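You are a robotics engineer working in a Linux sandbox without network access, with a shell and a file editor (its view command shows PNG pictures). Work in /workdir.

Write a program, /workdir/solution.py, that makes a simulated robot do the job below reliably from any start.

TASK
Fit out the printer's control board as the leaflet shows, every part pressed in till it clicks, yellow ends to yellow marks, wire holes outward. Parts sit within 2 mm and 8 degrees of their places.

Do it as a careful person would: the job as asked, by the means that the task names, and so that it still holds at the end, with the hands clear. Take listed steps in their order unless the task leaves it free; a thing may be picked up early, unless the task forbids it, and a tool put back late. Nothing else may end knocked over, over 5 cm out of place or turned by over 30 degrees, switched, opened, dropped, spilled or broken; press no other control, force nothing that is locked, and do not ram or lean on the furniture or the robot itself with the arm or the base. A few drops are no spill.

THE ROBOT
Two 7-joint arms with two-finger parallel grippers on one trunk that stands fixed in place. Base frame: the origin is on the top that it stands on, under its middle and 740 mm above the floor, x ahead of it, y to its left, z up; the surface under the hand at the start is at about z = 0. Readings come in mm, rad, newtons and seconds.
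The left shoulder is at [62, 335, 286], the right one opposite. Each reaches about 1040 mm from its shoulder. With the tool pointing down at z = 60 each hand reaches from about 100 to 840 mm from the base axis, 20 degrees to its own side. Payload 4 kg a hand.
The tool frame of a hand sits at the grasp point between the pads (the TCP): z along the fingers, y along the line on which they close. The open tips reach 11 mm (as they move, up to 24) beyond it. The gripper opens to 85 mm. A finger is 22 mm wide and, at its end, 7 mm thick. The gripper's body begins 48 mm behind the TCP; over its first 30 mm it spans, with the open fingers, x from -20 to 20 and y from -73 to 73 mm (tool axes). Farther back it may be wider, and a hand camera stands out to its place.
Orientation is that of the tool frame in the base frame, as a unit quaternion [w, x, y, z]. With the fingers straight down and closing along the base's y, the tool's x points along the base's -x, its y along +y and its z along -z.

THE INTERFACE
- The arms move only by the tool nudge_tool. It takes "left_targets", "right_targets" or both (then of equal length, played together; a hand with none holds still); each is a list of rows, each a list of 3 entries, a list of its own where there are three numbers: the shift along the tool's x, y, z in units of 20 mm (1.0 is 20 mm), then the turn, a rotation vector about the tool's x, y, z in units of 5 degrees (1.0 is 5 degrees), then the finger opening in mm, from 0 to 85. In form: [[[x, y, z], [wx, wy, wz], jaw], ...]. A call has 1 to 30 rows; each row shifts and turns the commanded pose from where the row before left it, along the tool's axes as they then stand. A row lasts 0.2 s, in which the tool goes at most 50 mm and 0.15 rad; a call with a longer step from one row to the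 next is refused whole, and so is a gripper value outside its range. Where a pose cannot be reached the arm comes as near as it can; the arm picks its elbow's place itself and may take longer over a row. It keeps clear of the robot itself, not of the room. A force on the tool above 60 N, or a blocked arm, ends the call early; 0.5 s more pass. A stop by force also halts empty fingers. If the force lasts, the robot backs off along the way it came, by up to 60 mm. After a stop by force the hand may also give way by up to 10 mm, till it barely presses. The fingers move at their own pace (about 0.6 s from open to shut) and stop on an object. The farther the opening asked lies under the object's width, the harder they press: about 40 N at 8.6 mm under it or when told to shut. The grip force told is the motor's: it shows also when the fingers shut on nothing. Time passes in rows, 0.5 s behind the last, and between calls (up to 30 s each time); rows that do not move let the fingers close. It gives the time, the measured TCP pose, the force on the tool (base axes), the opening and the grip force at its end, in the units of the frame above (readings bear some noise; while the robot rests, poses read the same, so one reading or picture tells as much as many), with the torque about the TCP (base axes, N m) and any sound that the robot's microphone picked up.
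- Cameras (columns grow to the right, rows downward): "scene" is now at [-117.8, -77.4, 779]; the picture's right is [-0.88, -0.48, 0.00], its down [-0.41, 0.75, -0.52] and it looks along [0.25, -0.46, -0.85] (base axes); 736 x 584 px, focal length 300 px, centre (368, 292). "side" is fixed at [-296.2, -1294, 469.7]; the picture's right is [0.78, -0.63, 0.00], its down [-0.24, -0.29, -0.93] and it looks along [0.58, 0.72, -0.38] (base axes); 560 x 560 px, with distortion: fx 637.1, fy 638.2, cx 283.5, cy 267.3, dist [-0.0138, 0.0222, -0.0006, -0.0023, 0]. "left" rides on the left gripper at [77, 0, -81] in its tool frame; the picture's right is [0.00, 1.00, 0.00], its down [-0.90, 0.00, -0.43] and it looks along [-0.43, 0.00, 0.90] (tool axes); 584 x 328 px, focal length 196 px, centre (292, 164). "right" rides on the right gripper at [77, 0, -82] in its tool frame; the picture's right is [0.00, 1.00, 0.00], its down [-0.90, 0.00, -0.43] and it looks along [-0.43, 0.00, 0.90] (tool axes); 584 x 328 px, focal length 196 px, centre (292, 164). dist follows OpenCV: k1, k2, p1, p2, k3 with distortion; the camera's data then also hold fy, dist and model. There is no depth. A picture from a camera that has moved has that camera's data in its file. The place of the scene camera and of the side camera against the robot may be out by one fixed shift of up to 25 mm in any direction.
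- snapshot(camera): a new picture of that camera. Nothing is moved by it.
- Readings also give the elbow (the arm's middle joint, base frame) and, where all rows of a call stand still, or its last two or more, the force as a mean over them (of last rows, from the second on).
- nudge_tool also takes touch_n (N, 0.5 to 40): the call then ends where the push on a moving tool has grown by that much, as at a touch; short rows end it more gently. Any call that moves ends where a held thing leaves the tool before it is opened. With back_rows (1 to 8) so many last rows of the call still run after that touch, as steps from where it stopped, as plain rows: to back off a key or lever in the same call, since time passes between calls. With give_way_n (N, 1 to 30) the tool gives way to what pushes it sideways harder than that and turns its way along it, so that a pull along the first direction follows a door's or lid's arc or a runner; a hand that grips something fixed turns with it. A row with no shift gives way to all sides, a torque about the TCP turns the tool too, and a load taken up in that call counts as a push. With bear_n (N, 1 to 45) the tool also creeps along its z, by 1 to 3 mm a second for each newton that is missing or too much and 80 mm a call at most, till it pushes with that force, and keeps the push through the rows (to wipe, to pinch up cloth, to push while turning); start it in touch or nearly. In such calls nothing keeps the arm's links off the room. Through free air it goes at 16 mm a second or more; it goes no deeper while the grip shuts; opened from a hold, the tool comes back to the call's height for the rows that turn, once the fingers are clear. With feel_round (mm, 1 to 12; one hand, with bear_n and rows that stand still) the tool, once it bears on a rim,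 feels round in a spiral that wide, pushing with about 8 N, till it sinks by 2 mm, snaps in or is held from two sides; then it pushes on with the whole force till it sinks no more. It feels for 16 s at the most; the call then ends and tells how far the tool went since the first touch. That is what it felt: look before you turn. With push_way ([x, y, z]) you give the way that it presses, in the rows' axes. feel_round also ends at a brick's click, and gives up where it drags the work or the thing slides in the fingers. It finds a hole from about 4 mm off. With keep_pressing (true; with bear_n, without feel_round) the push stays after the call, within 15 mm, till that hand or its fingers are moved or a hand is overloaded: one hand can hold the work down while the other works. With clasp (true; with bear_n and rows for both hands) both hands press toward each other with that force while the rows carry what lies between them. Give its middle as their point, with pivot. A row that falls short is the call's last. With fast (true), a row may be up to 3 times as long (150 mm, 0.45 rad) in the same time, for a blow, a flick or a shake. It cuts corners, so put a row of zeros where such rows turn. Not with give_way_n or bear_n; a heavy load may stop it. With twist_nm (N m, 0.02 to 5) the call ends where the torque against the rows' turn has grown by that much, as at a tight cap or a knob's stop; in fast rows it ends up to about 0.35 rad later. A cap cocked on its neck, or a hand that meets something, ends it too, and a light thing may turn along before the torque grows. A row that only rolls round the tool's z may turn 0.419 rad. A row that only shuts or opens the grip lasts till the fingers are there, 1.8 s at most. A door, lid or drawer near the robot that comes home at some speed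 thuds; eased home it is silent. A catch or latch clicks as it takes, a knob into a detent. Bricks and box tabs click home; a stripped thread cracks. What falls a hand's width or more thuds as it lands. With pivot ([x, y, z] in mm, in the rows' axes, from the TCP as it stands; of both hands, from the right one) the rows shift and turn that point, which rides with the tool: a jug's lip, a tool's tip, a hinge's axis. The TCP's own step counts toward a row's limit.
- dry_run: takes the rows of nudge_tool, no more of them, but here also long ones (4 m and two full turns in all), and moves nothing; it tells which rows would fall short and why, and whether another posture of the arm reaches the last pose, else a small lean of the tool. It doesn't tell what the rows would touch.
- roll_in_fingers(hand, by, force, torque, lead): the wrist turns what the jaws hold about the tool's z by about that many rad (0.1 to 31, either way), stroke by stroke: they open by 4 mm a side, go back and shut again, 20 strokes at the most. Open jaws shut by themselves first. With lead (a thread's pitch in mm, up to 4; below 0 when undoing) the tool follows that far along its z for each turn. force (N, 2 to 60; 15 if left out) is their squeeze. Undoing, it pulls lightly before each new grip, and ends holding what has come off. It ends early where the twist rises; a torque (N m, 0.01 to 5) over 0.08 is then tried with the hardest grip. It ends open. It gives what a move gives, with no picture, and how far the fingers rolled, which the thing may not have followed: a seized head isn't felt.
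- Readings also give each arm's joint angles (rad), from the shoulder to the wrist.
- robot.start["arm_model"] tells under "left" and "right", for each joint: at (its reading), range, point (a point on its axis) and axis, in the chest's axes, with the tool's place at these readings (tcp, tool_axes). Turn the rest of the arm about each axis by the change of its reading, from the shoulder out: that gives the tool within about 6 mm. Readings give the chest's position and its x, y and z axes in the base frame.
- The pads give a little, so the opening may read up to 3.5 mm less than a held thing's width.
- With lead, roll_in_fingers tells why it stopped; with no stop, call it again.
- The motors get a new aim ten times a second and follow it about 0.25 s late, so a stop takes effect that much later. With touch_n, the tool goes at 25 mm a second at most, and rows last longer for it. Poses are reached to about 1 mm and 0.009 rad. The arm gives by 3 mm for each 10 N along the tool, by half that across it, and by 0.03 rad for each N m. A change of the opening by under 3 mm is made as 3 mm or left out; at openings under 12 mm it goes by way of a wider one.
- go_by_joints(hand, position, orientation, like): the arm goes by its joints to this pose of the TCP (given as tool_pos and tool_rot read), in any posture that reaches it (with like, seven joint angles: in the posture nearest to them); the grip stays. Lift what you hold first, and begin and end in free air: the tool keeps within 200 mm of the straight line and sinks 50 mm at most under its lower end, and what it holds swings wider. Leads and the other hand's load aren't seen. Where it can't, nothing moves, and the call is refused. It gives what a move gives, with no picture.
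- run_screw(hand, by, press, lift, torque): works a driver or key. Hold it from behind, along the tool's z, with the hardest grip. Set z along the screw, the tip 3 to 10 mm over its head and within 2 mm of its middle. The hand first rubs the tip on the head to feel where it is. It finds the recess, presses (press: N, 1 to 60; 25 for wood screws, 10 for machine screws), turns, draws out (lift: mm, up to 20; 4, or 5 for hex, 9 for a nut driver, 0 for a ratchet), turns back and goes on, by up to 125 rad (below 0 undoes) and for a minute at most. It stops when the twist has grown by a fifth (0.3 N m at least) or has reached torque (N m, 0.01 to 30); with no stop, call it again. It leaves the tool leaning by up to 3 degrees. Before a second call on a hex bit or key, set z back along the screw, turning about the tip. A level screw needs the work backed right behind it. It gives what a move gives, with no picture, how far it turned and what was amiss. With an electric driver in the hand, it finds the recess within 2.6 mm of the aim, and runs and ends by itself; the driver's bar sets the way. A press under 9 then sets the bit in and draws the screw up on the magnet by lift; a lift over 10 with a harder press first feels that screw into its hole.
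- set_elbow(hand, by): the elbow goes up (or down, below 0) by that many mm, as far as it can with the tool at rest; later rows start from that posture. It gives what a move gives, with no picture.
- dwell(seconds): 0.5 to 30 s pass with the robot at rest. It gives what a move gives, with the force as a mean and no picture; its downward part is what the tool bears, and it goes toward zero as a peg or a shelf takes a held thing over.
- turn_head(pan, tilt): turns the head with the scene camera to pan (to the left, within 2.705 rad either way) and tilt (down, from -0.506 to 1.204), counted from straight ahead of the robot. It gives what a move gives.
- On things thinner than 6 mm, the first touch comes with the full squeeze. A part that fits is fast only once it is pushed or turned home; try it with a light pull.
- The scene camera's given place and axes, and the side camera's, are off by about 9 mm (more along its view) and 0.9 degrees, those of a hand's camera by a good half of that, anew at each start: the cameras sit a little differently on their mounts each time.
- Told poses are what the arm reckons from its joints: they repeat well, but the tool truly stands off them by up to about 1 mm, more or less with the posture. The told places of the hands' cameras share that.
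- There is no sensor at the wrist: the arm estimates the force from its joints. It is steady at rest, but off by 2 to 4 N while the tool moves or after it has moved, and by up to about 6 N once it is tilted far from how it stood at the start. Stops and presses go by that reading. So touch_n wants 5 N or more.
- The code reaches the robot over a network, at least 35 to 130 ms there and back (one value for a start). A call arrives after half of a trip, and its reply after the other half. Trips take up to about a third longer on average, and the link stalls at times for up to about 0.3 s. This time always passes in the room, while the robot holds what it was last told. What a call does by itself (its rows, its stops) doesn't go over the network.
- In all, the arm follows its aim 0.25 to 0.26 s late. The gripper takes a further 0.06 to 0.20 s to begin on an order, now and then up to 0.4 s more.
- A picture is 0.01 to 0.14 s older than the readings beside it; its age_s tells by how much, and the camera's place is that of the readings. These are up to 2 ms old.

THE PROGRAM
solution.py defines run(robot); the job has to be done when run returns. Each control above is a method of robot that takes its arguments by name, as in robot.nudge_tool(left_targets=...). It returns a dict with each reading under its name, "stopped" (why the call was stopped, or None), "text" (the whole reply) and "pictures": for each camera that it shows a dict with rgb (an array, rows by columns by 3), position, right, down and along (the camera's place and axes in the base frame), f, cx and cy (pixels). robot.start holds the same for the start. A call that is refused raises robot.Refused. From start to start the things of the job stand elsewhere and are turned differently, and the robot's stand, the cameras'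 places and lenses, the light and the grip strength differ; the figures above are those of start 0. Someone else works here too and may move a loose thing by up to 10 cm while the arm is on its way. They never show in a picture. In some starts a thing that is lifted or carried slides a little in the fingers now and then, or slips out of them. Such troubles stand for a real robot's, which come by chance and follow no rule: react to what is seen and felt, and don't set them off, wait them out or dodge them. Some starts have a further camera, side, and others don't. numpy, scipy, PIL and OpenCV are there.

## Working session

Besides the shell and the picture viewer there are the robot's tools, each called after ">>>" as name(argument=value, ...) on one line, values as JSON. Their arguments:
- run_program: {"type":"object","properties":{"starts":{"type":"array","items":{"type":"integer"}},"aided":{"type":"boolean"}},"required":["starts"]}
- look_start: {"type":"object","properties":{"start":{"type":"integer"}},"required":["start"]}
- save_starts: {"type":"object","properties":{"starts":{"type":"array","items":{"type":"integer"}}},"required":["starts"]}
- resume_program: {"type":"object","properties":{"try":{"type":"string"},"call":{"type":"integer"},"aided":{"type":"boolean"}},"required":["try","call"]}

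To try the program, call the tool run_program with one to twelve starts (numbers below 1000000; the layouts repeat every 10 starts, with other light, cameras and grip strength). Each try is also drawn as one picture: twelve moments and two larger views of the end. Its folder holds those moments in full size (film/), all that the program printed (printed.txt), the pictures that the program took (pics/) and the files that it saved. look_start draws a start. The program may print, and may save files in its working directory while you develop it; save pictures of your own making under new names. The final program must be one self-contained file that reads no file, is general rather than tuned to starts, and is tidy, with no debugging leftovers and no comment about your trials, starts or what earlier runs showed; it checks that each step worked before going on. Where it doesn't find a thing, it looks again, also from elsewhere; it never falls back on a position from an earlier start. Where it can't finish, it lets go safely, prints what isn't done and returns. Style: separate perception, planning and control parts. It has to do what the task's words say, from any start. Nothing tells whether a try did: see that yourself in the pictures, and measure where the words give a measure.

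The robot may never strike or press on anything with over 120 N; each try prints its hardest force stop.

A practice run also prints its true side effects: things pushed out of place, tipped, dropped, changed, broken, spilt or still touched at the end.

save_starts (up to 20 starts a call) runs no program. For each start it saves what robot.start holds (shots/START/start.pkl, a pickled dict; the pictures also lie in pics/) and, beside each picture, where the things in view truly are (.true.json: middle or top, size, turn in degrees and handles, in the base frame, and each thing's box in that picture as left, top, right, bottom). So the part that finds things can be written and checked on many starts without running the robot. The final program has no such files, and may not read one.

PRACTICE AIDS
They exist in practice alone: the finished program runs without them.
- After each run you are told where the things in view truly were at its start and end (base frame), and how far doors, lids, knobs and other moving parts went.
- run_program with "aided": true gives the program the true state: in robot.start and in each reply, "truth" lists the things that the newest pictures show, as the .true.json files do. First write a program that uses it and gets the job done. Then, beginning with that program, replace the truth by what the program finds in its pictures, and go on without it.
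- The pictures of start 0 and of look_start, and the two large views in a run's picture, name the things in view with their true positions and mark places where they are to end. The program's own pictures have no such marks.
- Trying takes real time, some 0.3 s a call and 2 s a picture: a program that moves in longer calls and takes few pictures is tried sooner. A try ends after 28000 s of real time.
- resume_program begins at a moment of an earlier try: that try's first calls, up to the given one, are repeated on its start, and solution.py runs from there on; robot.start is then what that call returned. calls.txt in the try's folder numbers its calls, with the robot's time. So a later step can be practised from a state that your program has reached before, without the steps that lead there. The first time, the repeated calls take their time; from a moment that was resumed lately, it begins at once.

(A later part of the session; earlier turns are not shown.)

```bash
cd /workdir && grep -c "CARRY True" runs/028_start*/log.txt; grep -n -B3 "CARRY False" runs/028_start*/log.txt | cut -c1-230 | head -90
```

```text
runs/028_start30/log.txt:50
runs/028_start31/log.txt:40
runs/028_start32/log.txt:37
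runs/028_start33/log.txt:41
runs/028_start34/log.txt:45
runs/028_start35/log.txt:49
runs/028_start36/log.txt:45
runs/028_start37/log.txt:40
runs/028_start38/log.txt:40
runs/028_start49/log.txt:39
runs/028_start32/log.txt-582-    #439 845 nu7 r [ 59.3 -61.6  22.4] F [-0.4  0.9 -1.2] g 36.3 {'touch_n': 11}   feel_along<_get_round
runs/028_start32/log.txt-583-    #440 847 nu3 r [ 59.3 -61.4  22.5] F [0.1 0.8 0.8] g 22.9    grip<_take
runs/028_start32/log.txt-584-    #441 849 nu5 r [ 59.3 -61.8  68.4] F [-0.8  3.8 -1.3] g 22.9    _lift<_take
runs/028_start32/log.txt:585:    CARRY False 383mm 150deg 0.2s [0.5, 1.0, -0.0, 2.4, -1.2, 0.9, -2.9]
--
runs/028_start33/log.txt-463-    #357 751 nu1 r [  91.5 -136.7   26.7] F [ 0.  -0.4  1.4] g 25.1 {'touch_n': 10}   _take<carry_out
runs/028_start33/log.txt-464-    #358 753 nu3 r [  91.4 -136.8   26.6] F [ 0.  -0.4  1.4] g 12.9    grip<_take
runs/028_start33/log.txt-465-    #359 754 nu5 r [  90.7 -136.8   72.1] F [-0.3 -1.5  0.7] g 12.9    _lift<_take
runs/028_start33/log.txt:466:    CARRY False 297mm 134deg 6.7s [2.2, 0.6, 0.0, 2.4, 0.6, 0.8, 0.1]
--
runs/028_start33/log.txt-1391-    #1016 1920 nu3 r [ 320.9 -399.1   47.6] F [-0.2  0.5  1. ] g 11.9    grip<_take
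runs/028_start33/log.txt-1392-    #1017 1922 nu5 r [ 320.5 -398.8   92.6] F [-0.3  1.5  1. ] g 11.9    _lift<_take
runs/028_start33/log.txt-1393-    #1019 1930 nu30 r [ 103.6 -654.3   66.4] F [ 0.1  2.6 -0.1] g 11.9  stopped in row 28 (right hand): the arm was blocked (forearm on something outside); the commanded pose is now the measured one {
runs/028_start33/log.txt:1394:    CARRY False 393mm 170deg 1.9s [-0.2, 1.7, 1.6, 1.7, -0.7, 1.5, -1.2]
--
runs/028_start49/log.txt-221-    #175 442 nu2 r [  42.3 -172.9   22.3] F [ 1.9  0.8 -2.6] g 24.5 {'touch_n': 10}   _take<carry_out
runs/028_start49/log.txt-222-    #176 444 nu3 r [  42.7 -172.5   22.2] F [ 2.7  1.1 -2.7] g 12.8    grip<_take
runs/028_start49/log.txt-223-    #177 445 nu5 r [  42.8 -172.1   67.1] F [ 2.3  0.  -2.7] g 12.8    _lift<_take
runs/028_start49/log.txt:224:    CARRY False 304mm 111deg 4.0s [2.5, 1.1, -0.5, 2.3, 0.8, 1.3, 2.7]
--
runs/028_start49/log.txt-546-    #425 928 nu7 r [ 74.  -33.1  24.8] F [ 0.  -1.2  0.4] g 39.2 {'touch_n': 11}   feel_along<_get_round
runs/028_start49/log.txt-547-    #426 929 nu3 r [ 73.9 -33.2  24.9] F [ 0.3 -1.7 -2.3] g 22.0    grip<_take
runs/028_start49/log.txt-548-    #427 931 nu5 r [ 74.1 -33.3  69.8] F [-0.7 -1.1 -1.6] g 22.0    _lift<_take
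runs/028_start49/log.txt:549:    CARRY False 173mm 105deg 0.2s [0.9, 0.8, 0.3, 2.4, -1.3, 1.1, -3.0]
--
runs/028_start49/log.txt-589-    #462 1008 nu1 r [  90.  -206.6   27.6] F [ 1.2  0.5 -1. ] g 25.2 {'touch_n': 10}   _take<carry_out
runs/028_start49/log.txt-590-    #463 1010 nu3 r [  90.1 -206.5   26.6] F [ 2.2  0.6 -2. ] g 12.8    grip<_take
runs/028_start49/log.txt-591-    #464 1012 nu5 r [  89.6 -207.1   71. ] F [ 1.3  0.5 -2.3] g 12.8    _lift<_take
runs/028_start49/log.txt:592:    CARRY False 271mm 124deg 5.8s [2.4, 0.8, -0.0, 2.4, -2.6, -0.8, -0.1]
--
runs/028_start49/log.txt-624-    #486 1071 nu1 r [281.5 -95.   65.9] F [ 0.6 -1.9  6.1] g 12.8    ease<_insert
runs/028_start49/log.txt-625-    #487 1072 nu1 r [281.3 -95.1  65.8] F [-0.4 -1.1  2.2] g 12.8    ease<_insert
runs/028_start49/log.txt-626-    #488 1073 nu5 r [281.3 -94.5  96.5] F [-0.8 -1.2 -2.8] g 12.8    draw_back<_insert
runs/028_start49/log.txt:627:    CARRY False 226mm 136deg 3.2s [1.5, 0.9, 0.6, 1.7, -0.0, 1.3, 0.7]
--
runs/028_start49/log.txt-681-    #534 1189 nu2 r [  90.4 -206.7   26.9] F [ 1.2  1.2 -2. ] g 24.8 {'touch_n': 10}   _take<carry_out
runs/028_start49/log.txt-682-    #535 1190 nu3 r [  90.4 -206.7   26.9] F [ 1.5  1.  -1.6] g 12.8    grip<_take
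runs/028_start49/log.txt-683-    #536 1192 nu5 r [  90.6 -207.2   72.1] F [ 3.2  0.7 -2.7] g 12.8    _lift<_take
runs/028_start49/log.txt:684:    CARRY False 269mm 124deg 5.0s [2.7, 0.8, 0.4, 2.4, 0.2, 0.7, -2.8]
```

```bash
cd /workdir && cat src/g_moves.py src/g_views.py
```

```text
# ======================================================================================
# Planning: moves that take a part from where it lies to its seat
# ======================================================================================

PICK_OPENING, NARROW_OPENING, RELEASE_OPENING = 6.0, 2.5, 2.5
EXTRA_MOVE = 3.0
YAWS = np.array([turn(EZ, a) for a in range(0, 360, 15)])


@dataclass(eq=False)
class Part:
    """A part on the bench. Till it is read from near by it has no kind: it is the blob seen from `distance`.

    It is `checked` once it has been looked at for its own sake where it is now, and `sure` if that left no doubt.
    """
    pose: np.ndarray = None
    size: np.ndarray = None
    likeness: dict = None
    distance: float = np.inf
    kind: Kind = None
    seat: Seat = None
    checked: bool = False
    sure: bool = False
    failures: list = field(default_factory=list)

    def take(self, blob):
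        self.pose, self.size, self.kind, self.distance = blob.pose, blob.size, None, blob.distance
        self.likeness = {kind: blob.likeness(kind) for kind in KINDS}
        return self

    def forget(self):
        """Keeps only that something lies here."""
        if self.kind:
            (x, y), size, angle = cv2.minAreaRect(self.hull[:, :2].astype(np.float32))
            z = 9 if self.centre[2] < BOARD_HEIGHT else self.centre[2]
            self.pose, self.size = shift(x, y, z) @ turn(EZ, angle + 90 * (size[0] > size[1])), np.sort(size)
            self.likeness = {kind: float(kind is self.kind) for kind in KINDS}
        self.kind, self.seat, self.distance, self.checked, self.sure = None, None, np.inf, False, False

    @property
    def name(self):
        return self.kind.name if self.kind else 'unread part'

    @property
    def hull(self):
        if self.kind:
            return apply(self.pose, self.kind.hull)
        return apply(self.pose, np.where(CORNER_BITS, np.r_[self.size / 2, 3], np.r_[-self.size / 2, -9]))

    @property
    def bulk(self):
        """Points spread through the part's body; of an unread part through its lowest layer."""
        low, high = self.kind.body.outline[[0, -1]] if self.kind else (np.r_[-self.size / 2.5, -9], np.r_[self.size / 2.5, -3])
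        return apply(self.pose, low + (high - low) * np.array(list(itertools.product(np.arange(0.1, 1, 0.2), repeat=3))))

    @property
    def centre(self):
        return apply(self.pose, self.kind.middle) if self.kind else self.pose[:3, 3]

    @property
    def long(self):
        return self.kind is BRIDGE if self.kind else self.size[1] > LONGEST_SMALL_PART

    def fills_place_of(self, other):
        """Whether another entry can only be this part once more."""
        if self.long and other.long:
            return np.linalg.norm(self.centre - other.centre) < 90
        return not other.long and self.solids().clearance(np.r_[other.centre, 0] - [(0, 0, 0, 0), (0, 0, 5, 0)]).min() < 0

    def solids(self):
        if self.kind is None:
            half = self.size / 2 + 3
            return Solids.block((*-half, -9), (*half, 31 if self.long else 15), self.pose)
        if self.seat or self.long:
            return Solids.of(self.kind.body, self.pose)
        return Solids.block(self.kind.shape.outline[0] - 0.7, self.kind.shape.outline[-1] + 0.7, self.pose)


@dataclass
class Bench:
    """All that is known of the bench: tall furniture, the board, the holders, the parts and bare spots."""
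    furniture: Solids
    board: np.ndarray = None
    holders: list = field(default_factory=list)
    parts: list = field(default_factory=list)
    spots: np.ndarray = None

    def loose(self):
        return [part for part in self.parts if not part.seat]

    def seated(self):
        return [part for part in self.parts if part.seat]

    def is_filled(self, seat):
        return any(part.seat is seat for part in self.parts)

    def clutter(self, without=None):
        groups = [part.solids() for part in self.parts if part is not without] + [Solids.of(HOLDER, at) for at in self.holders]
        if self.board is not None:
            groups += [Solids.of(PLATE, self.board), Solids.of(BOARD, self.board)]
        return Solids(item for solids in groups for item in solids.items)

    def board_shape(self, without=None):
        return board_with(tuple(part.seat for part in self.seated() if part is not without))

    def backdrops(self, kind):
        """Grounds to show a held part against, as (points, what to keep off): the pink holders for a pale part, else bare top."""
        top = np.c_[self.spots, np.zeros(len(self.spots))], self.clutter() + self.furniture
        if not kind.pale or not self.holders:
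            return [top]
        points = np.vstack([apply(at, [(0, y, HOLDER.high[0, 2]) for y in (-30, 0, 30)]) for at in self.holders])
        return [(points, replace(self, holders=[]).clutter()), top]

    def holder_round(self, part):
        """The holder in whose slots a part sticks, if any."""
        points = np.c_[part.hull, np.zeros(len(part.hull))]
        return next((at for at in self.holders if part.kind and Solids.of(HOLDER, at).clearance(points).min() < -2.5), None)

    def beside_board(self, point, distance):
        return bool(Solids.of(PLATE, self.board).clearance(np.r_[point[:2], 2, 0], 999)[()] < distance)

    def scenery(self, part):
        """What has to be drawn behind a part that lies on the board or close to it."""
        return [(PLATE, self.board), (self.board_shape(part), self.board)] * self.beside_board(part.centre, 100 if part.long else 30)


@dataclass
class Move:
    """One pick and place: the part goes from `start` to `end`, into the seat if one is given."""
    hand: str
    grasp: Grasp
    start: np.ndarray
    end: np.ndarray
    cost: float
    seat: Seat = None
    opening: float = PICK_OPENING
    rough: bool = False


def bench_top(at):
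    """The top near a pose. The finger tips may come closer to it than to other things."""
    return Solids.block((-160, -160, -30), (160, 160, -1.1), shift(at[0, 3], at[1, 3], 0))


def hover_over(tools):
    return shift(0, 0, 4) @ tools @ shift(0, 0, -32)


def way_up(part, clutter):
    """Shifts, one after the other, that lift a lying part without catching it under something."""
    points = np.vstack([part.hull, part.solids().corners().reshape(-1, 3)]) if part.long else part.hull
    near = clutter.near(part.centre, np.linalg.norm(points - part.centre, axis=1).max() + 45)

    def depth(aside):
        way = np.vstack([np.linspace((0, 0, 0), aside, 12), aside + np.arange(1, 35)[:, None] * EZ])
        return np.maximum(0.6 - near.clearance(np.c_[points, np.zeros(len(points))] + np.c_[way, np.zeros(len(way))][:, None]).min(1), 0).sum()
    sides = [np.zeros(3)] + [turn(EZ, a)[:3, 0] * mm + (0, 0, 1.5) for mm in (5, 10, 16) for a in range(0, 360, 45)]
    aside = min(sides, key=lambda side: depth(side) + 0.3 * np.linalg.norm(side))
    return [aside] * bool(aside.any()) + [45 * EZ]


def steadying_poses(motion, holder, point):
    """Tool poses in which shut fingers hold a holder down, as near to a point of it as the other arm allows."""
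    leans = np.array([(a, lean, b) for a in range(0, 360, 30) for lean in (15, 35, 55) for b in range(0, 360, 90)])
    turns = np.array([turn(EZ, a) @ turn(EY, lean) @ tool_pointing(b, 0) for a, lean, b in leans])
    tips = placed(finger_balls(0), turns)
    turns[:, :3, 3] = -tips[np.arange(len(tips)), tips[..., 2].argmin(1), :3]
    rated, side = [], np.sign(apply(inverse(holder), point)[0])
    for spot in apply(holder, [(side * x, y, HOLDER.high[0, 2]) for x in (5, 22) for y in range(-66, 67, 22)]):
        tools = shift(spot) @ turns
        gaps = ball_gaps(placed(motion.hand, tools), motion.other)
        costs = np.linalg.norm(spot - point) / 15 + leans[:, 1] / 25 + np.maximum(50 - gaps, 0) / 6
        fits = (gaps > 20) & (motion.hand_room(shift(0, 0, 25) @ tools, low=True) > 15) & (motion.chain.wrist_slack(tools) > 15)
        rated += zip(costs[fits], tools[fits])
    rated = [(cost + motion.awkwardness(tool, 15), tool) for cost, tool in sorted(rated, key=lambda way: way[0])[:300]]
    return [tool for cost, tool in sorted(rated, key=lambda way: way[0]) if np.isfinite(cost)]


def has_room(tool, gap, clutter, margin=0.0):
    """Whether the hand fits at a pose, and on its way back from there."""
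    tools = np.array([blend(tool, hover_over(tool), share) for share in (0, 0.2, 0.4)])
    return bool(clutter.clearance(placed(hand_balls(gap), tools)).min() > margin)


def release_opening(tool, width, clutter):
    """How far each finger may open in a seat."""
    return next((opening for opening in (6.0, 5.0, 4.0) if has_room(tool, width + 2 * opening, clutter, 1.8)), RELEASE_OPENING)


def body_balls(gap):
    balls = hand_balls(gap)
    return balls[balls[:, 3] > 0]


def clears_top(tool, gap):
    balls = placed(body_balls(gap), tool)
    return (balls[:, 2] - balls[:, 3]).min() > 3


def both_ways(found):
    return [grasp for one in found for grasp in (one, one.flipped())]


@functools.lru_cache(maxsize=None)
def turnovers(kind, first, second):
    """Grasps that take a part from one of its rests to another, on the open bench."""
    rests = kind.steady_rests[first], kind.steady_rests[second]
    found = grasps(kind, [(rest, bench_top(rest), PICK_OPENING) for rest in rests])
    return [g for g in both_ways(found) if all(clears_top(rest @ g.tool, g.handle.width + 12) for rest in rests)]


class Planner:
    """Judges holds on one part, and spots for it."""

    def __init__(self, bench, motions, hand_costs, part):
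        self.bench, self.motions, self.hand_costs = bench, motions, hand_costs
        self.part, self.kind, self.clutter = part, part.kind, bench.clutter(without=part)
        self.holder = bench.holder_round(part)
        self.posts = np.vstack([HEAD_POST] + [motion.chain.column for motion in motions.values()])

    def strain(self, hand, tools, gap, least=7.0):
        """For tool poses, a cost that grows as the hand gets cramped; infinite where it doesn't fit."""
        motion, out = self.motions[hand], np.full(len(tools), np.inf)
        slack = np.minimum(motion.chain.wrist_slack(tools), motion.chain.wrist_slack(hover_over(tools)))
        keep = np.flatnonzero(slack > 0)
        if len(keep):
            body = body_balls(gap)
            balls = np.concatenate([placed(body, tools[keep]), placed(body[body[:, 3] > 10], hover_over(tools[keep]))], 1)
            low = np.minimum(self.clutter.clearance(balls, 12).min(1), (balls[..., 2] - balls[..., 3]).min(1))
            tall = np.minimum(self.bench.furniture.clearance(balls).min(1), ball_gaps(balls, motion.other))
            tall = np.minimum(tall, ball_gaps(balls, motion.chain.column))
            cost = sum(np.maximum(1 - room / ample, 0) ** 2 for room, ample in ((low, 8), (tall, 35), (slack[keep], 30)))
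            out[keep] = np.where((low > 1.5) & (tall > least), 2 * cost, np.inf)
        return out

    def effort(self, hand, tool):
        """A cost for the arm's posture at a grasp and over it; infinite where it has none."""
        there = self.motions[hand].awkwardness(tool)
        return there if np.isinf(there) else (there + self.motions[hand].awkwardness(hover_over(tool))) / 3

    def _own_cost(self, hand, grasp):
        """A grasp's cost, raised where one like it has failed on this part."""
        like = [move for move in self.part.failures if move and move.hand == hand and apart(move.grasp.tool, grasp.tool)[1] < 14]
        return grasp.cost + self.hand_costs[hand] + 1.5 * len(like) + (0 if self.holder is None else self._pull_cost(hand, grasp))

    def _pull_cost(self, hand, grasp):
        """A part is pulled out of a holder upright, by the ends of its base, with room left for the other hand on the holder."""
        tool, inward = self.part.pose @ grasp.tool, unit((self.holder[:3, 3] - self.part.centre) * (1, 1, 0))
        bulk = apply(tool, [(0, 0, -150), CAMERA_MOUNT[:3, 3]]) - self.part.centre
        by_base = grasp.handle.axis == 0 and grasp.handle.low[2] == 0
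        across = inward @ self.motions[hand].chain.shoulder > 0
        return 4 + (bulk @ inward).max() / 15 + tilt_of(tool) / 3 + 30 * (not by_base) + 6 * across

    def _spots(self):
        """Bare points with room round them, from the board outward."""
        spots = np.c_[self.bench.spots, np.zeros((len(self.bench.spots), 2))]
        room = (self.clutter + self.bench.furniture).clearance(spots + (0, 0, 8, 0), 150)
        spots = spots[(room > (30 if self.part.long else 40)) & (ball_gaps(spots[:, None], self.posts) > 55), :3]
        return spots[np.argsort(np.linalg.norm(spots - self.bench.board[:3, 3], axis=1))]

    def _places(self, hand, grasp, rest, balls):
        """Poses on the open bench at which a hand can let go of the part, and their costs. `rest` is one over the origin."""
        spots = self._spots[self.motions[hand].chain.in_range(self._spots)]
        if not len(spots):
            return np.zeros((0, 4, 4)), np.zeros(0)
        poses = np.concatenate([shift(spot) @ YAWS @ rest for spot in spots[np.unique(np.geomspace(1, len(spots), 36).astype(int) - 1)]])
        balls = placed(balls, poses)
        room = np.minimum((self.clutter + self.bench.furniture).clearance(balls).min(1), ball_gaps(balls, self.posts) - 10)
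        cost = np.where(room > 14, np.linalg.norm(poses[:, :2, 3] - self.bench.board[:2, 3], axis=1) / 500, np.inf)
        cost += self.strain(hand, poses @ grasp.tool, grasp.handle.width + 2 * PICK_OPENING)
        return poses[np.isfinite(cost)], cost[np.isfinite(cost)]


class ShiftPlanner(Planner):
    """Finds a rough hold on a small part that offers no clean grasp, or is hard to read, and an open spot to take it to."""

    HOLDS = np.array(list(itertools.product(range(-70, 71, 10), (-12, 0, 12), (-10, -5, 0, 5, 10), (1.5, 4, 8))))
    TOOLS = np.array([tool_pointing(0, lean) @ turn(EX, roll) @ shift(across, 0, deep) for lean, roll, across, deep in HOLDS])
    COSTS = (HOLDS[:, 0] / 50) ** 2 + np.abs(HOLDS[:, 1]) / 8 + np.abs(HOLDS[:, 2]) / 20

    def _holds(self, opening, least):
        """Rated (cost, hand, grasp) with the fingers round the part, closing in any level direction."""
        part, rated, bulk = self.part, [], self.part.bulk
        middle = bulk.mean(0)
        near = self.clutter.near(middle, 120)
        for yaw in YAWS:
            extent = (part.hull - middle) @ yaw[:3, 1]
            width = np.ptp(extent)
            tools = shift(middle) @ yaw @ shift(0, extent.min() + width / 2, 0) @ self.TOOLS @ shift(0, 0, -tip_reach(0.7 * width))
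            tips = np.vstack([finger_balls(0.7 * width), finger_balls(width + 2 * opening)])
            tools[:, 2, 3] += np.maximum(0.8 - placed(tips, tools)[..., 2].min(1), 0)
            between = (bulk - tools[:, None, :3, 3]) @ tools[:, :3, :3]
            covered = ((np.abs(between[..., 0]) < PAD_WIDTH / 2) & (between[..., 2] < tip_reach(0.7 * width))).mean(1)
            costs = np.where(covered > 0.13, self.COSTS + width / 10 + 4 * (1 - covered) ** 2, np.inf)
            keep = np.flatnonzero(np.isfinite(costs))
            if len(keep):
                balls = np.concatenate([placed(finger_balls(gap), tools[keep]) for gap in (width + 2 * opening, 0.85 * width)]
                                       + [placed(finger_balls(width + 2 * opening), hover_over(tools[keep]) @ shift(0, 0, 20))], 1)
                costs[keep] += margin_cost(near.clearance(balls, 4).min(1))
            for hand in HANDS:
                total = costs.copy()
                total[np.isfinite(costs)] += self.strain(hand, tools[np.isfinite(costs)], width + 2 * opening, least)
                found = [Grasp(Handle(1, (0, 0, 0), (0, width, 0)), inverse(part.pose) @ tools[i], total[i])
                         for i in np.argsort(total)[:16:3] if np.isfinite(total[i])]
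                rated += [(self._own_cost(hand, grasp), hand, grasp) for grasp in found]
        return sorted(rated, key=lambda hold: hold[0])

    def next_move(self):
        part, best = self.part, None
        rest = shift(-part.centre[0], -part.centre[1], -part.hull[:, 2].min()) @ part.pose
        for opening, least in ((PICK_OPENING, 7), (NARROW_OPENING, 7), (NARROW_OPENING, 1)):
            for cost, hand, grasp in self._holds(opening, least):
                if best and cost > best.cost - 1.5:
                    break
                cost += self.effort(hand, part.pose @ grasp.tool)
                if np.isinf(cost):
                    continue
                lifted = shift(0, 0, max(0, 1 - placed(finger_balls(0.7 * grasp.handle.width), rest @ grasp.tool)[:, 2].min())) @ rest
                poses, costs = self._places(hand, grasp, lifted, np.array([(*apply(inverse(part.pose), part.centre), 18)]))
                for i in np.argsort(costs)[:6]:
                    total = cost + costs[i] + self.effort(hand, poses[i] @ grasp.tool)
                    if total < (best.cost if best else np.inf):
                        best = Move(hand, grasp, part.pose, poses[i], total, None, opening, True)
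            if best:
                break
        return best


class MovePlanner(Planner):
    """Finds the next move of a part that has been read: into its seat, or to a spot where it can be taken better."""

    def __init__(self, bench, motions, hand_costs, part, seat):
        super().__init__(bench, motions, hand_costs, part)
        self.seat, self.goals = seat, [bench.board @ seat.pose @ turn(EZ, a) for a in (0, 180)[:1 + self.kind.reversible]]
        self.fitted = Solids(item for other in bench.seated() for item in other.solids().items)

    def _rate(self, hand, found, at, opening):
        tools = np.array([at @ grasp.tool for grasp in found]).reshape(-1, 4, 4)
        widths = np.array([grasp.handle.width for grasp in found])
        costs = np.zeros(len(found))
        for width in set(widths):
            costs[widths == width] = self.strain(hand, tools[widths == width], width + 2 * opening)
        return costs

    def _options(self, found, ends, hand, count):
        """A hand's best few (cost, grasp) that fit at all the ends (pose, opening)."""
        costs = np.array([self._own_cost(hand, grasp) for grasp in found]) + sum(self._rate(hand, found, *end) for end in ends)
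        best = []
        for i in np.argsort(costs):
            if np.isinf(costs[i]) or len(best) == count and costs[i] > best[-1][0] - 0.3:
                break
            cost = costs[i] + sum(self.effort(hand, at @ found[i].tool) for at, _ in ends)
            if np.isfinite(cost):
                best = sorted(best + [(cost, found[i])], key=lambda option: option[0])[:count]
        return best

    def _here(self, opening):
        return self.part.pose, self.clutter + bench_top(self.part.pose), opening

    def _seating(self, start, goal):
        """The grasps that take the part from a start (pose, solids, opening) into the seat."""
        return both_ways(grasps(self.kind, [start, (goal, self.clutter, RELEASE_OPENING)], self.fitted))

    def _stretch(self, hand):
        """A cost for pressing the part in with an arm that is stretched far, and so gives much."""
        return max(np.linalg.norm((self.goals[0][:3, 3] - self.motions[hand].chain.shoulder)[:2]) - 750, 0) / 40

    def _direct(self, opening):
        moves = []
        for goal in self.goals:
            found = self._seating(self._here(opening), goal)
            for hand in HANDS:
                for cost, grasp in self._options(found, [(self.part.pose, opening), (goal, RELEASE_OPENING)], hand, 1):
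                    moves.append(Move(hand, grasp, self.part.pose, goal, cost + self._stretch(hand), self.seat, opening))
        return min(moves, key=lambda move: move.cost, default=None)

    def _onward(self):
        """For each steady rest the best ways on from it: (cost to the end, hand, grasp)."""
        rests = self.kind.steady_rests
        ways = [[] for _ in rests]
        for rest, out in zip(rests, ways):
            for goal in self.goals:
                found = self._seating((rest, bench_top(rest), PICK_OPENING), goal)
                found = [g for g in found if clears_top(rest @ g.tool, g.handle.width + 12)]
                out += [(cost + self._stretch(hand), hand, grasp) for hand in HANDS
                        for cost, grasp in self._options(found, [(goal, RELEASE_OPENING)], hand, 3)]
        finish = [min(out, key=lambda way: way[0], default=None) for out in ways]
        for first, second in itertools.product(range(len(rests)), repeat=2):
            if finish[second]:
                cost, hand, _ = finish[second]
                ways[first] += [(cost + EXTRA_MOVE + g.cost, hand, g) for g in turnovers(self.kind, first, second)[:3]]
        return [sorted(out, key=lambda way: way[0])[:7] for out in ways]

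    def _set_down(self, hand, grasp, rest, ways):
        """The best (cost, pose) for laying the part down so that one of the ways on can follow."""
        poses, cost = self._places(hand, grasp, rest, self.kind.balls())
        if not len(poses):
            return None
        best = None
        for onward, next_hand, next_grasp in ways:
            if best and onward + cost.min() > best[0] - 0.2:
                break
            total = cost + onward + sum(self.strain(next_hand, turned @ next_grasp.tool, next_grasp.handle.width + 12) / 2
                                        for turned in (poses @ shift(-3, -3, 0), poses @ shift(3, 3, 0)))
            for i in np.argsort(total)[:10]:
                least = best[0] - 0.1 if best else np.inf
                if total[i] < least:
                    total[i] += self.effort(hand, poses[i] @ grasp.tool) + self.effort(next_hand, poses[i] @ next_grasp.tool)
                if total[i] < least:
                    best = total[i], poses[i]
        return best

    def _staged(self, opening, to_beat):
        firsts, best = [], None
        for rest, ways in zip(self.kind.steady_rests, self._onward):
            if ways and EXTRA_MOVE + ways[0][0] < to_beat:
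                found = both_ways(grasps(self.kind, [self._here(opening), (rest, bench_top(rest), PICK_OPENING)]))
                found = [g for g in found if clears_top(rest @ g.tool, g.handle.width + 12)]
                for hand in HANDS:
                    firsts += [(EXTRA_MOVE + cost, hand, grasp, rest, ways)
                               for cost, grasp in self._options(found, [(self.part.pose, opening)], hand, 2)]
        for cost, hand, grasp, rest, ways in sorted(firsts, key=lambda first: first[0] + first[4][0][0]):
            if cost + ways[0][0] > (best.cost - 0.6 if best else to_beat):
                break
            place = self._set_down(hand, grasp, rest, ways)
            if place and cost + place[0] < (best.cost if best else to_beat):
                best = Move(hand, grasp, self.part.pose, place[1], cost + place[0], None, opening)
        return best

    def move_aside(self):
        """A move that takes the part out of another's way."""
        return self._staged(PICK_OPENING, np.inf) or self._staged(NARROW_OPENING, np.inf)

    def next_move(self):
        """A part that doesn't lie flat on the bench is laid down there first, where its pose can be read finely."""
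        flat = resting(self.kind, self.part.pose, [0.0, HOLDER.high[0, 2]], 2) is not None
        for opening in (PICK_OPENING, NARROW_OPENING):
            direct = self._direct(opening)
            if direct and not flat:
                direct.cost += 2 * EXTRA_MOVE
            if direct and direct.cost < EXTRA_MOVE + 1:
                return direct
            move = self._staged(opening, direct.cost if direct else np.inf) or direct
            if move:
                return move
        return None


# ======================================================================================
# Planning: where to look from
# ======================================================================================

NEAR_RAYS = ((0, -0.3), (-0.7, -0.2), (0.7, -0.2), (0, -0.58), (0, 0.3))
WIDE_RAYS = ((0, -0.35),)


class Vantages:
    """Tool poses from which a hand's camera sees a point along one of its rays, from `depth` or farther."""

    TURNS = np.array([tool_pointing(azimuth, lean) for azimuth in range(0, 360, 30) for lean in (-45, -25.5, 0, 20)])

    def __init__(self, motion, mount, blockers, target, depth, rays):
        self.motion, self.taken = motion, []
        cameras, hand = self.TURNS @ mount, placed(motion.hand, self.TURNS)
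        hangs = cameras[:, 2, 3] - (hand[..., 2] - hand[..., 3]).min(1)
        tools, ways, depths = [], [], []
        for ray, lowest in itertools.product(rays, (40, 85, 150)):
            way = cameras[:, :3, :3] @ np.r_[ray, 1]
            far = np.maximum(depth + lowest - 40, (lowest + hangs - target[2]) / np.maximum(-way[:, 2], 0.1))
            tools.append(self.TURNS.copy())
            tools[-1][:, :3, 3] = target - far[:, None] * way - cameras[:, :3, 3]
            ways.append(way)
            depths.append(far)
        tools, ways, depths = np.concatenate(tools), np.concatenate(ways), np.concatenate(depths)
        lengths = np.linalg.norm(ways, axis=1)
        sights, lengths = ways / lengths[:, None], lengths * depths
        keep = (sights[:, 2] < -0.6) & (motion.chain.wrist_slack(tools) > 8)
        self.tools, self.sights, lengths, depths = tools[keep], sights[keep], lengths[keep], depths[keep]
        self.costs = depths / 50
        if keep.any():
            room = motion.hand_room(self.tools, low=True)
            along = np.geomspace(16, lengths, 12).T[..., None]
            line = np.concatenate([target - along * self.sights[:, None], np.zeros_like(along)], -1)
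            robot = ball_gaps(line, np.vstack([motion.chain.column, motion.other]))
            hidden = np.clip(1 - blockers.clearance(line).min(1) / 7, 0, 2) + 3 * np.clip(1 - robot / 15, 0, 2)
            self.costs += np.where(room > 12, 2 * np.maximum(1 - room / 30, 0), np.inf) + 1.5 * hidden

    def next(self, tool, by_turn=False, facing=None):
        """The next pose: near the present one, and unlike those taken in its line of sight or else in its turn.

        With `facing`, a line of sight along that axis is preferred.
        """
        if not len(self.tools):
            return None

        def degrees_from(other):
            return np.degrees(np.arccos(np.clip(((self.tools[:, :3, :3] * other[:3, :3]).sum((1, 2)) - 1) / 2, -1, 1)))
        turns, mm = degrees_from(tool), np.linalg.norm(self.tools[:, :3, 3] - tool[:3, 3], axis=1)
        costs = self.costs + turns / 120 + mm / 800
        if facing is not None:
            costs -= 6 * np.minimum(np.abs(self.sights @ facing), 0.7)
        if self.taken and by_turn:
            costs -= 6 * np.minimum(np.min([degrees_from(self.tools[i]) for i in self.taken], axis=0) / 80, 1)
        elif self.taken:
            angles = np.degrees(np.arccos(np.clip(self.sights @ self.sights[self.taken].T, -1, 1))).min(1)
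            costs += 0.7 * (turns > 45) - 4 * np.minimum(angles / 45, 1)
        least, best = np.inf, None
        for i in np.argsort(costs)[:120]:
            if costs[i] >= least - 0.2:
                break
            cost = costs[i] + self.motion.awkwardness(self.tools[i])
            least, best = min((least, best), (cost, i), key=lambda choice: choice[0])
            self.costs[i] += np.inf if np.isinf(cost) else 0
        if best is None:
            return None
        self.costs[best] = np.inf
        self.taken.append(best)
        return self.tools[best]


def showing_poses(motion, mount, tool, middle, backdrop):
    """Tool poses like the given one from which the camera has a backdrop behind the middle of a held part."""
    sight = tool[:3, :3] @ unit(middle - mount[:3, 3])
    spots, edges = backdrop
    spots = np.c_[spots, np.zeros(len(spots))]
    room = np.minimum(edges.clearance(spots + (0, 0, 8, 0), 70), ball_gaps(spots[:, None], np.vstack([motion.chain.column, motion.other])))
    tools, costs = [], []
    for steep, yaw, height in itertools.product((58, 35), (0, -35, 35), (70, 105)):
        more = max(0, np.degrees(np.arccos(-sight[2])) - steep)
        turned = turn(EZ, yaw) @ turn(unit(np.cross(sight, -EZ) + 1e-9), more) @ pose(tool[:3, :3])
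        ray = turned[:3, :3] @ unit(middle - mount[:3, 3])
        tools.append(np.tile(turned, (len(spots), 1, 1)))
        tools[-1][:, :3, 3] = spots[:, :3] + ray * (height - spots[:, 2:3]) / ray[2] - apply(turned, middle)
        costs.append(np.linalg.norm(tools[-1][:, :3, 3] - tool[:3, 3], axis=1) / 120 + (70 - room) / 10 + (more + abs(yaw) + height) / 40)
    tools = np.concatenate(tools)[np.argsort(np.concatenate(costs))[:400]]
    return (at for at in tools[motion.hand_room(tools, low=True) > 22] if motion.awkwardness(at) < 1.5)


def overhead_poses(motion, mount, tool, x, y, height):
    """Tool poses whose camera looks straight down on a strip across the bench, the handiest first."""
    tools = []
    for side, ahead, up in itertools.product((-1, 1), (0, 40, 80, -40), (0, 50)):
        turned = tool_pointing(90 * side, -25.5)
        at = shift(np.array([x + ahead, y - side * height / 3, height + up]) - apply(turned, mount[:3, 3])) @ turned
        tools.append((abs(ahead) / 40 + up / 40 + apart(tool, at)[1] / 120, at))
    return (at for _, at in sorted(tools, key=lambda t: t[0])
            if motion.hand_room([at])[0] > 20 and motion.awkwardness(at, 20) < 2)
```

```bash
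cd /workdir && sed -n 1375,1402p runs/028_start33/log.txt | cut -c1-260; grep -n "blocked\|force stop\|stopped in" runs/02[5-8]_start*/log.txt | grep -v touch | cut -c1-250 | head -30; cat dev/load.py | head -60; cat dev/extra_base.py
```

```text
    #1004 1899 go r [ 279.3 -594.5  106.2] F [ 0.6 -0.6  3.3] g 85.1    _g<swing
    #1005 1900 nu1 r [ 281.1 -595.2   66.5] F [-0.5  0.1  1.5] g 85.1    _views<_any_views
   view 202 _views<_any_views
    #1007 1902 nu6 r [ 302.6 -496.9  114.1] F [0.  0.4 1.6] g 85.1    _views<_any_views
   view 203 _views<_any_views
    #1009 1903 nu2 r [ 264.5 -432.4  113.2] F [0.9 0.3 2.3] g 85.1    _views<_any_views
   view 204 _views<_any_views
  REC d155_rec [202, 203, 204]  [ 318.8 -481.3   15.7] up [ 1. -0.  0.] [('fan brid', 0.67, 26963), ('fan brid', 0.09, 55122), ('fan brid', -0.0, 57245)] 6.9s TRUE fan bridge d[ 0.2 -0.7  0.3] yaw89.0 tilt90
 MOVE d156_plan FANS fan bridge [ 318.8 -481.3   15.7] right h2 tilt 26>64 cost 8.0 [4.  2.2] [  44. -596.] 2.0s pad [ 7.   0.  31.7]
    #1011 1915 nu2 r [ 264.8 -432.7  113.1] F [ 0.7 -0.3  2. ] g 24.1    open_to<_reach
    #1012 1916 nu4 r [ 336.4 -399.8   80.2] F [-0.5  0.2  1. ] g 24.1    _reach<carry_out
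   view 205 _confirm<_take
  CONF d157_conf 205 [-0.7  0.  -0.1] 0.2deg expl 0.80 TRUE fan bridge d[ 0.9 -0.8  0.3] yaw89.0 tilt90
    #1014 1919 nu7 r [ 320.8 -399.2   47.5] F [-0.6  0.6  0.6] g 24.1 {'touch_n': 11}   feel_along<_get_round
   view 206 _confirm<_take
  CONF d158_conf 206 [-0.5 -0.3 -0. ] 0.2deg expl 0.81 TRUE fan bridge d[ 1.4 -0.4  0.4] yaw89.0 tilt90
    #1016 1920 nu3 r [ 320.9 -399.1   47.6] F [-0.2  0.5  1. ] g 11.9    grip<_take
    #1017 1922 nu5 r [ 320.5 -398.8   92.6] F [-0.3  1.5  1. ] g 11.9    _lift<_take
    #1019 1930 nu30 r [ 103.6 -654.3   66.4] F [ 0.1  2.6 -0.1] g 11.9  stopped in row 28 (right hand): the arm was blocked (forearm on something outside); the commanded pose is now the measured one {'the right forearm leant on something, up to 63 N': '', 'har
    CARRY False 393mm 170deg 1.9s [-0.2, 1.7, 1.6, 1.7, -0.7, 1.5, -1.2]
    #1020 1931 nu2 r [ 104.2 -654.3  126.5] F [ 2.5  2.5 -1.6] g 11.9   {'hardest press of base, trunk or arm so far': '61 N'} _lay_down<_bring
    #1021 1936 go r [  53.4 -683.7  116.4] F [ 0.3  0.7 -1.4] g 11.9   {'hardest press of base, trunk or arm so far': '61 N'} _g<swing
    #1022 1937 nu2 r [  53.6 -683.5   46.3] F [0.9 0.8 1.3] g 11.9   {'hardest press of base, trunk or arm so far': '61 N'} _lay_down<_bring
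   view 207 _read_hold<_lay_down
  HAND d159_hand 207 [-0.1  0.   1.3  0.2 -3.4 -0.1] expl 0.82 0.9s TRUE fan bridge d[-1.2 -0.5 -0.4] yaw-105.0 tilt4
    #1024 1941 nu9 r [  53.  -683.3   23.6] F [1.1 0.3 2.1] g 11.9 {'touch_n': 10}  {'hardest press of base, trunk or arm so far': '61 N'} feel_along<_lower
    #1025 1942 nu2 r [  53.  -683.3   23.5] F [1.  0.6 2.4] g 24.4   {'hardest press of base, trunk or arm so far': '61 N'} open_to<_release
    #1026 1944 nu5 r [  81.3 -691.1   41.6] F [ 0.1  2.5 -0.2] g 24.4   {'hardest press of base, trunk or arm so far': '61 N'} draw_back<_release
runs/025_start19/log.txt:189:    #147 400 nu3 l [ 237.1 -344.9   58. ] F [-1.8 -0.6 -1.4] g 7.2  stopped in row 3 (left hand): the held thing left the tool; the commanded pose is now the measured one {'stopped in row 3 (left hand)': 'the held thing l
runs/025_start39/log.txt:138:    #110 316 nu3 l [ 243.  -355.5   58.3] F [0.4 0.5 3. ] g 7.1  stopped in row 1 (left hand): the held thing left the tool; the commanded pose is now the measured one {'stopped in row 1 (left hand)': 'the held thing left
runs/025_start9/log.txt:122:    #95 272 nu3 l [ 240.7 -345.1   48.9] F [ 0.4 -2.2  0.1] g 8.1  stopped in row 3 (left hand): the held thing left the tool; the commanded pose is now the measured one {'stopped in row 3 (left hand)': 'the held thing lef
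runs/027_start19/log.txt:211:  PRESS [-0.1 -0.4 -2.8] 0.5deg snap stopped in row 4 (left hand): it sank and bears again, or is held from two sides; the commanded pose is now the measured one
runs/027_start39/log.txt:158:  PRESS [ 0.1  0.1 -4. ] 0.6deg snap stopped in row 4 (left hand): it sank and bears again, or is held from two sides; the commanded pose is now the measured one
runs/027_start9/log.txt:171:  PRESS [-0.3 -0.1 -3.5] 0.4deg snap stopped in row 4 (left hand): it sank and bears again, or is held from two sides; the commanded pose is now the measured one
runs/028_start30/log.txt:221:  PRESS [ 0.1 -0.5 -5.4] 1.0deg None stopped in row 4 (left hand): it sank and bears again, or is held from two sides; the commanded pose is now the measured one
runs/028_start30/log.txt:500:  PRESS [-1.3  0.6 -5.5] 2.0deg snap stopped in row 4 (right hand): it sank and bears again, or is held from two sides; the commanded pose is now the measured one
runs/028_start30/log.txt:666:  PRESS [-1.1 -0.3 -1.5] 1.1deg None stopped in row 4 (right hand): it sank and bears again, or is held from two sides; the commanded pose is now the measured one
runs/028_start30/log.txt:847:  PRESS [ 2.  -0.1 -5.6] 0.9deg None stopped in row 4 (right hand): it sank and bears again, or is held from two sides; the commanded pose is now the measured one
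runs/028_start30/log.txt:859:    #621 1146 nu20 r [  95.4 -527.8   79.5] F [-0.8  0.1  1.7] g 6.7  stopped in row 15 (right hand): the held thing left the tool; the commanded pose is now the measured one {'stopped in row 15 (right hand)': 'the held t
runs/028_start31/log.txt:118:    #87 213 nu29 r [ 139.  -726.6   75.4] F [-1.3 -2.8  0.1] g 2.5  stopped in row 9 (right hand): the held thing left the tool; the commanded pose is now the measured one {'stopped in row 9 (right hand)': 'the held thing
runs/028_start31/log.txt:322:    #247 487 nu4 l [ 233.  -479.4   61.1] F [-0.1 -1.8  0.9] g 12.8 {'bear_n': 34.0} stopped in row 4 (left hand): the arm was blocked (hand on something outside); the commanded pose is now the measured one {'heard': 'sna
runs/028_start31/log.txt:323:  PRESS [-0.1  0.  -1.5] 1.0deg snap stopped in row 4 (left hand): the arm was blocked (hand on something outside); the commanded pose is now the measured one
runs/028_start31/log.txt:492:    #386 745 nu30 r [ 275.7 -505.3   86.3] F [ 0.  -2.2  0.2] g 0.0  stopped in row 20 (right hand): the held thing left the tool; the commanded pose is now the measured one {'stopped in row 20 (right hand)': 'the held th
runs/028_start31/log.txt:722:  PRESS [ 0.1 -1.8 -6.3] 1.6deg snap stopped in row 4 (right hand): it sank and bears again, or is held from two sides; the commanded pose is now the measured one
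runs/028_start33/log.txt:196:  PRESS [-0.7 -1.4 -6.2] 1.1deg snap stopped in row 4 (right hand): it sank and bears again, or is held from two sides; the commanded pose is now the measured one
runs/028_start33/log.txt:1393:    #1019 1930 nu30 r [ 103.6 -654.3   66.4] F [ 0.1  2.6 -0.1] g 11.9  stopped in row 28 (right hand): the arm was blocked (forearm on something outside); the commanded pose is now the measured one {'the right forearm l
runs/028_start33/log.txt:1426:    #1046 1976 nu30 r [ 204.8 -506.6  108.9] F [-0.6  0.8  1.1] g 21.4  stopped in row 11 (right hand): the held thing left the tool; the commanded pose is now the measured one {'hardest press of base, trunk or arm so fa
runs/028_start34/log.txt:101:  PRESS [ 0.2 -0.6 -5.6] 0.7deg snap stopped in row 4 (right hand): it sank and bears again, or is held from two sides; the commanded pose is now the measured one
runs/028_start34/log.txt:342:    #253 484 nu5 r [ 282.7 -146.8   70.5] F [-1.2 -0.2 -0.4] g 8.3  stopped in row 4 (right hand): the held thing left the tool; the commanded pose is now the measured one {'stopped in row 4 (right hand)': 'the held thing
runs/028_start34/log.txt:868:  PRESS [ 0.6  1.  -5.1] 2.4deg snap stopped in row 4 (right hand): it sank and bears again, or is held from two sides; the commanded pose is now the measured one
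runs/028_start35/log.txt:218:  PRESS [ 0.5  2.9 -5.2] 0.6deg None stopped in row 4 (left hand): it sank and bears again, or is held from two sides; the commanded pose is now the measured one
runs/028_start35/log.txt:223:    #162 332 nu4 l [ 233.2 -478.8   63.5] F [0.8 0.1 2.5] g 13.2 {'bear_n': 34.0} stopped in row 4 (left hand): the arm was blocked (hand on something outside); the commanded pose is now the measured one {'heard': 'pop', 
runs/028_start35/log.txt:224:  PRESS [0.1 0.  0. ] 1.4deg pop stopped in row 4 (left hand): the arm was blocked (hand on something outside); the commanded pose is now the measured one
runs/028_start35/log.txt:449:  PRESS [-0.6  1.1 -6.2] 3.2deg snap stopped in row 4 (right hand): it sank and bears again, or is held from two sides; the commanded pose is now the measured one
runs/028_start36/log.txt:136:  PRESS [ 0.7  0.8 -5.9] 1.6deg snap stopped in row 4 (right hand): it sank and bears again, or is held from two sides; the commanded pose is now the measured one
runs/028_start36/log.txt:865:  PRESS [-0.9  2.4 -3.5] 3.0deg None stopped in row 4 (left hand): it sank and bears again, or is held from two sides; the commanded pose is now the measured one
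runs/028_start36/log.txt:870:    #645 1206 nu4 l [ 188.8 -536.3   57.3] F [ 2.2 -3.4  1.8] g 19.3 {'bear_n': 34.0} stopped in row 4 (left hand): the arm was blocked; the commanded pose is now the measured one {'stopped in row 4 (left hand)': 'the arm
runs/028_start36/log.txt:871:  PRESS [ 0.2  0.4 -1.4] 1.3deg None stopped in row 4 (left hand): the arm was blocked; the commanded pose is now the measured one
import os
os.environ["OMP_NUM_THREADS"]=os.environ["OPENBLAS_NUM_THREADS"]="1"
"""executes the src files in one namespace (development)"""
import glob,pickle,os,time
def _load(g,upto='z'):
    for f in sorted(glob.glob('/workdir/src/*.py')):
        if os.path.basename(f)[0]<=upto: exec(compile(open(f).read(),f,'exec'),g)
_load(globals())
np.set_printoptions(precision=2,suppress=True,linewidth=170)
_a=np.radians(25.5)
NOM=pose(np.array([[0,1,0],[-np.cos(_a),0,-np.sin(_a)],[-np.sin(_a),0,np.cos(_a)]]).T,(77,0,-81.5))
def shots(run,tags=None):
    D=[pickle.load(open(f,'rb')) for f in sorted(glob.glob(f'/workdir/runs/{run}*/shot*.pkl'))]
    return [d for d in D if tags is None or d['tag'] in tags.split(',')]
def told(d):
    u,_,v=np.linalg.svd(np.c_[d['right'],d['down'],d['along']]); return pose(u@v,d['position'])
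def mkview(d,corr=np.eye(4),blur=.6,grey=None):
    rgb=d['rgb'].astype('f')
    if grey is None:
        hsv=cv2.cvtColor(d['rgb'],cv2.COLOR_RGB2HSV)[:190]; m=(hsv[...,1]<45)&(hsv[...,2]>60)&(hsv[...,2]<170)
        grey=np.median(rgb[:190][m],0)
    free=np.ones(rgb.shape[:2],'f');free[190:]=0
    T=told(d)
    return View(rgb/np.float32(grey),T@corr,d['f'],np.array([d['cx']-.5,d['cy']-.5]),blur,T@inverse(NOM),d['state'][d['hand']+'_finger_gap'],d['hand'],free)
def show(cs,out,scale=4,cols=2,size=None):
    ims=[]
    for c in cs:
        im=np.hstack([c.image,c.drawn,1+c.left*c.trust[...,None]*1.5]);s=scale if size is None else size/c.image.shape[0]
        ims.append(cv2.resize((np.clip(im/2.2,0,1)**.8*255).astype('u1')[...,::-1],None,fx=s,fy=s,interpolation=cv2.INTER_CUBIC))
    tile(ims,out,cols)
def tile(ims,out,cols):
    h=max(i.shape[0] for i in ims);w=max(i.shape[1] for i in ims);rows=(len(ims)+cols-1)//cols
    M=np.zeros((rows*h,cols*w,3),np.uint8)
    for k,i in enumerate(ims): M[k//cols*h:k//cols*h+i.shape[0],k%cols*w:k%cols*w+i.shape[1]]=i
    cv2.imwrite('/workdir/pics/'+out,M)
exec(open('/workdir/dev/store.py').read())
DEG=np.r_[1,1,1,57.3,57.3,57.3]
def pic(v): return (np.clip(v.rgb/2.2,0,1)**.8*255).astype('u1')[...,::-1]
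def rundir(r): 
    a=str(r).split('.');return glob.glob(f'/workdir/runs/{int(a[0]):03d}_start'+(a[1] if a[1:] else '*'))[0]
def dd(r,n): return undump(glob.glob(f"{rundir(r)}/d{int(n):03d}_*.pkl")[0])
wrap(FineHandling,'_offset',lambda r,t,s,g:L('   depth',np.round(r[1],1),'at',untwist(inverse(g)@s.arm.tool@s.held)*DEG))
_rel=Handling._release
def _r(s,o,about=None):
    if about is not None: L('   final',untwist(inverse(about)@s.arm.tool@s.held)*DEG,'open',o)
    _rel(s,o,about)
Handling._release=_r
wrap(G,'way_up',lambda r,t,*a:len(r)>1 and L('   WAYUP',r[0],f'{t:.1f}s'))
def _sh(m,t,P):
    n=D('shift',(P.bench,P.motions,P.hand_costs,P.part,m))
    if m is None: return L(' MOVE rough none',n,P.part.name,P.part.centre,f'{t:.1f}s')
    L(' MOVE rough',n,P.part.name,P.part.centre,m.hand,f'tilt {tilt_of(m.start@m.grasp.tool):.0f} w {m.grasp.handle.width:.1f} cost {m.cost:.1f}',m.end[:2,3],f'{t:.1f}s',_truth(P.part.centre))
wrap(ShiftPlanner,'next_move',_sh)
LIMIT=3300
_nm=Job._next_move
def _n(s,seat):
    if time.time()-_T0>LIMIT: raise RuntimeError('time limit')
    if s.spent[seat]>13: s.spent[seat]=99
    try: _nm(s,seat)
    except (ValueError,cv2.error): print(traceback.format_exc()[-900:]);raise
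Job._next_move=_n
_gj=Arm._go_by_joints
def _g(s,q):
    q0=s.joints;n=_S['calls'];r=_gj(s,q)
    if _S['calls']>n+1 or np.abs(s.joints-q).max()>0.45: L('    JOINTS',s.hand,'refused' if _S['calls']>n+1 else 'other',q0.round(2).tolist(),q.round(2).tolist(),s.joints.round(2).tolist(),s.gap)
    return r
Arm._go_by_joints=_g
```

```bash
cd /workdir && for f in runs/0[12]*_start*/log.txt; do n=$(grep -c "hardest press of base" $f); if [ $n -gt 0 ]; then echo "== $f"; grep -n -m1 "hardest press of base" $f | cut -c1-420; fi; done; grep -h -o "'[a-z ]*leant[^']*'" runs/0*/log.txt | sort | uniq -c; grep -n "JOINTS" runs/028*/log.txt | cut -c1-250
```

```text
== runs/028_start33/log.txt
1393:    #1019 1930 nu30 r [ 103.6 -654.3   66.4] F [ 0.1  2.6 -0.1] g 11.9  stopped in row 28 (right hand): the arm was blocked (forearm on something outside); the commanded pose is now the measured one {'the right forearm leant on something, up to 63 N': '', 'hardest press of base, trunk or arm so far': '61 N', 'stopped in row 28 (right hand)': 'the arm was blocked (forearm on something outside); the commanded pose
      1 'the right forearm leant on something, up to 63 N'
runs/028_start31/log.txt:354:    JOINTS right refused [2.73, -0.2, 0.67, 2.34, -0.68, 1.43, -1.72] [2.86, -0.89, 0.92, 2.43, -1.3, 1.94, -0.77] [2.91, -0.94, 0.89, 2.43, -1.31, 1.86, -0.79] 85.2
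runs/028_start33/log.txt:452:    JOINTS right refused [2.14, -1.02, -0.6, 2.43, 0.83, 0.98, 1.25] [2.04, -0.91, -1.35, 2.32, 1.39, 1.94, 0.76] [1.77, -1.49, -0.85, 2.32, 1.3, 1.1, 0.98] 25.1
runs/028_start36/log.txt:1028:    JOINTS right other [1.84, -0.78, 0.22, 2.43, 0.84, 0.59, -2.29] [2.68, -1.26, -0.01, 2.43, 0.78, 0.57, -2.44] [1.3, -0.89, 0.56, 2.45, -1.14, 1.34, -0.09] 85.1
runs/028_start37/log.txt:1231:    JOINTS right other [2.61, 0.43, -0.02, 2.27, 0.39, 1.19, -2.92] [2.02, -1.37, -0.87, 2.43, -0.38, 0.42, -1.52] [2.3, -0.84, -1.27, 2.42, 0.98, 0.71, -3.05] 85.2
runs/028_start49/log.txt:520:    JOINTS right refused [1.44, -0.37, -0.71, 2.07, 1.04, 1.37, -1.94] [2.52, -0.55, -1.12, 2.2, 1.28, 1.94, -2.23] [2.13, -1.03, -0.87, 2.21, 1.15, 1.24, -1.96] 84.8
runs/028_start49/log.txt:600:    JOINTS right refused [1.14, -0.2, 0.2, 2.23, -0.47, -0.37, 0.39] [0.72, 0.35, -0.02, 1.9, 0.25, 0.87, 0.61] [0.84, 0.34, 0.14, 1.9, 0.19, 0.87, 0.68] 12.8
runs/028_start49/log.txt:690:    JOINTS right refused [2.58, -0.37, 0.04, 2.43, 0.83, 1.06, -2.0] [2.91, -1.37, -0.1, 2.43, 1.1, 1.19, -1.55] [2.74, -1.39, 0.01, 2.44, 1.06, 1.0, -1.44] 12.8
runs/028_start49/log.txt:693:    JOINTS right refused [2.74, -1.39, 0.01, 2.44, 1.06, 1.0, -1.44] [1.02, 0.46, 0.51, 2.05, 0.17, 0.91, 0.92] [2.92, -0.88, 1.8, 2.06, 0.98, 1.52, -0.04] 12.8
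```

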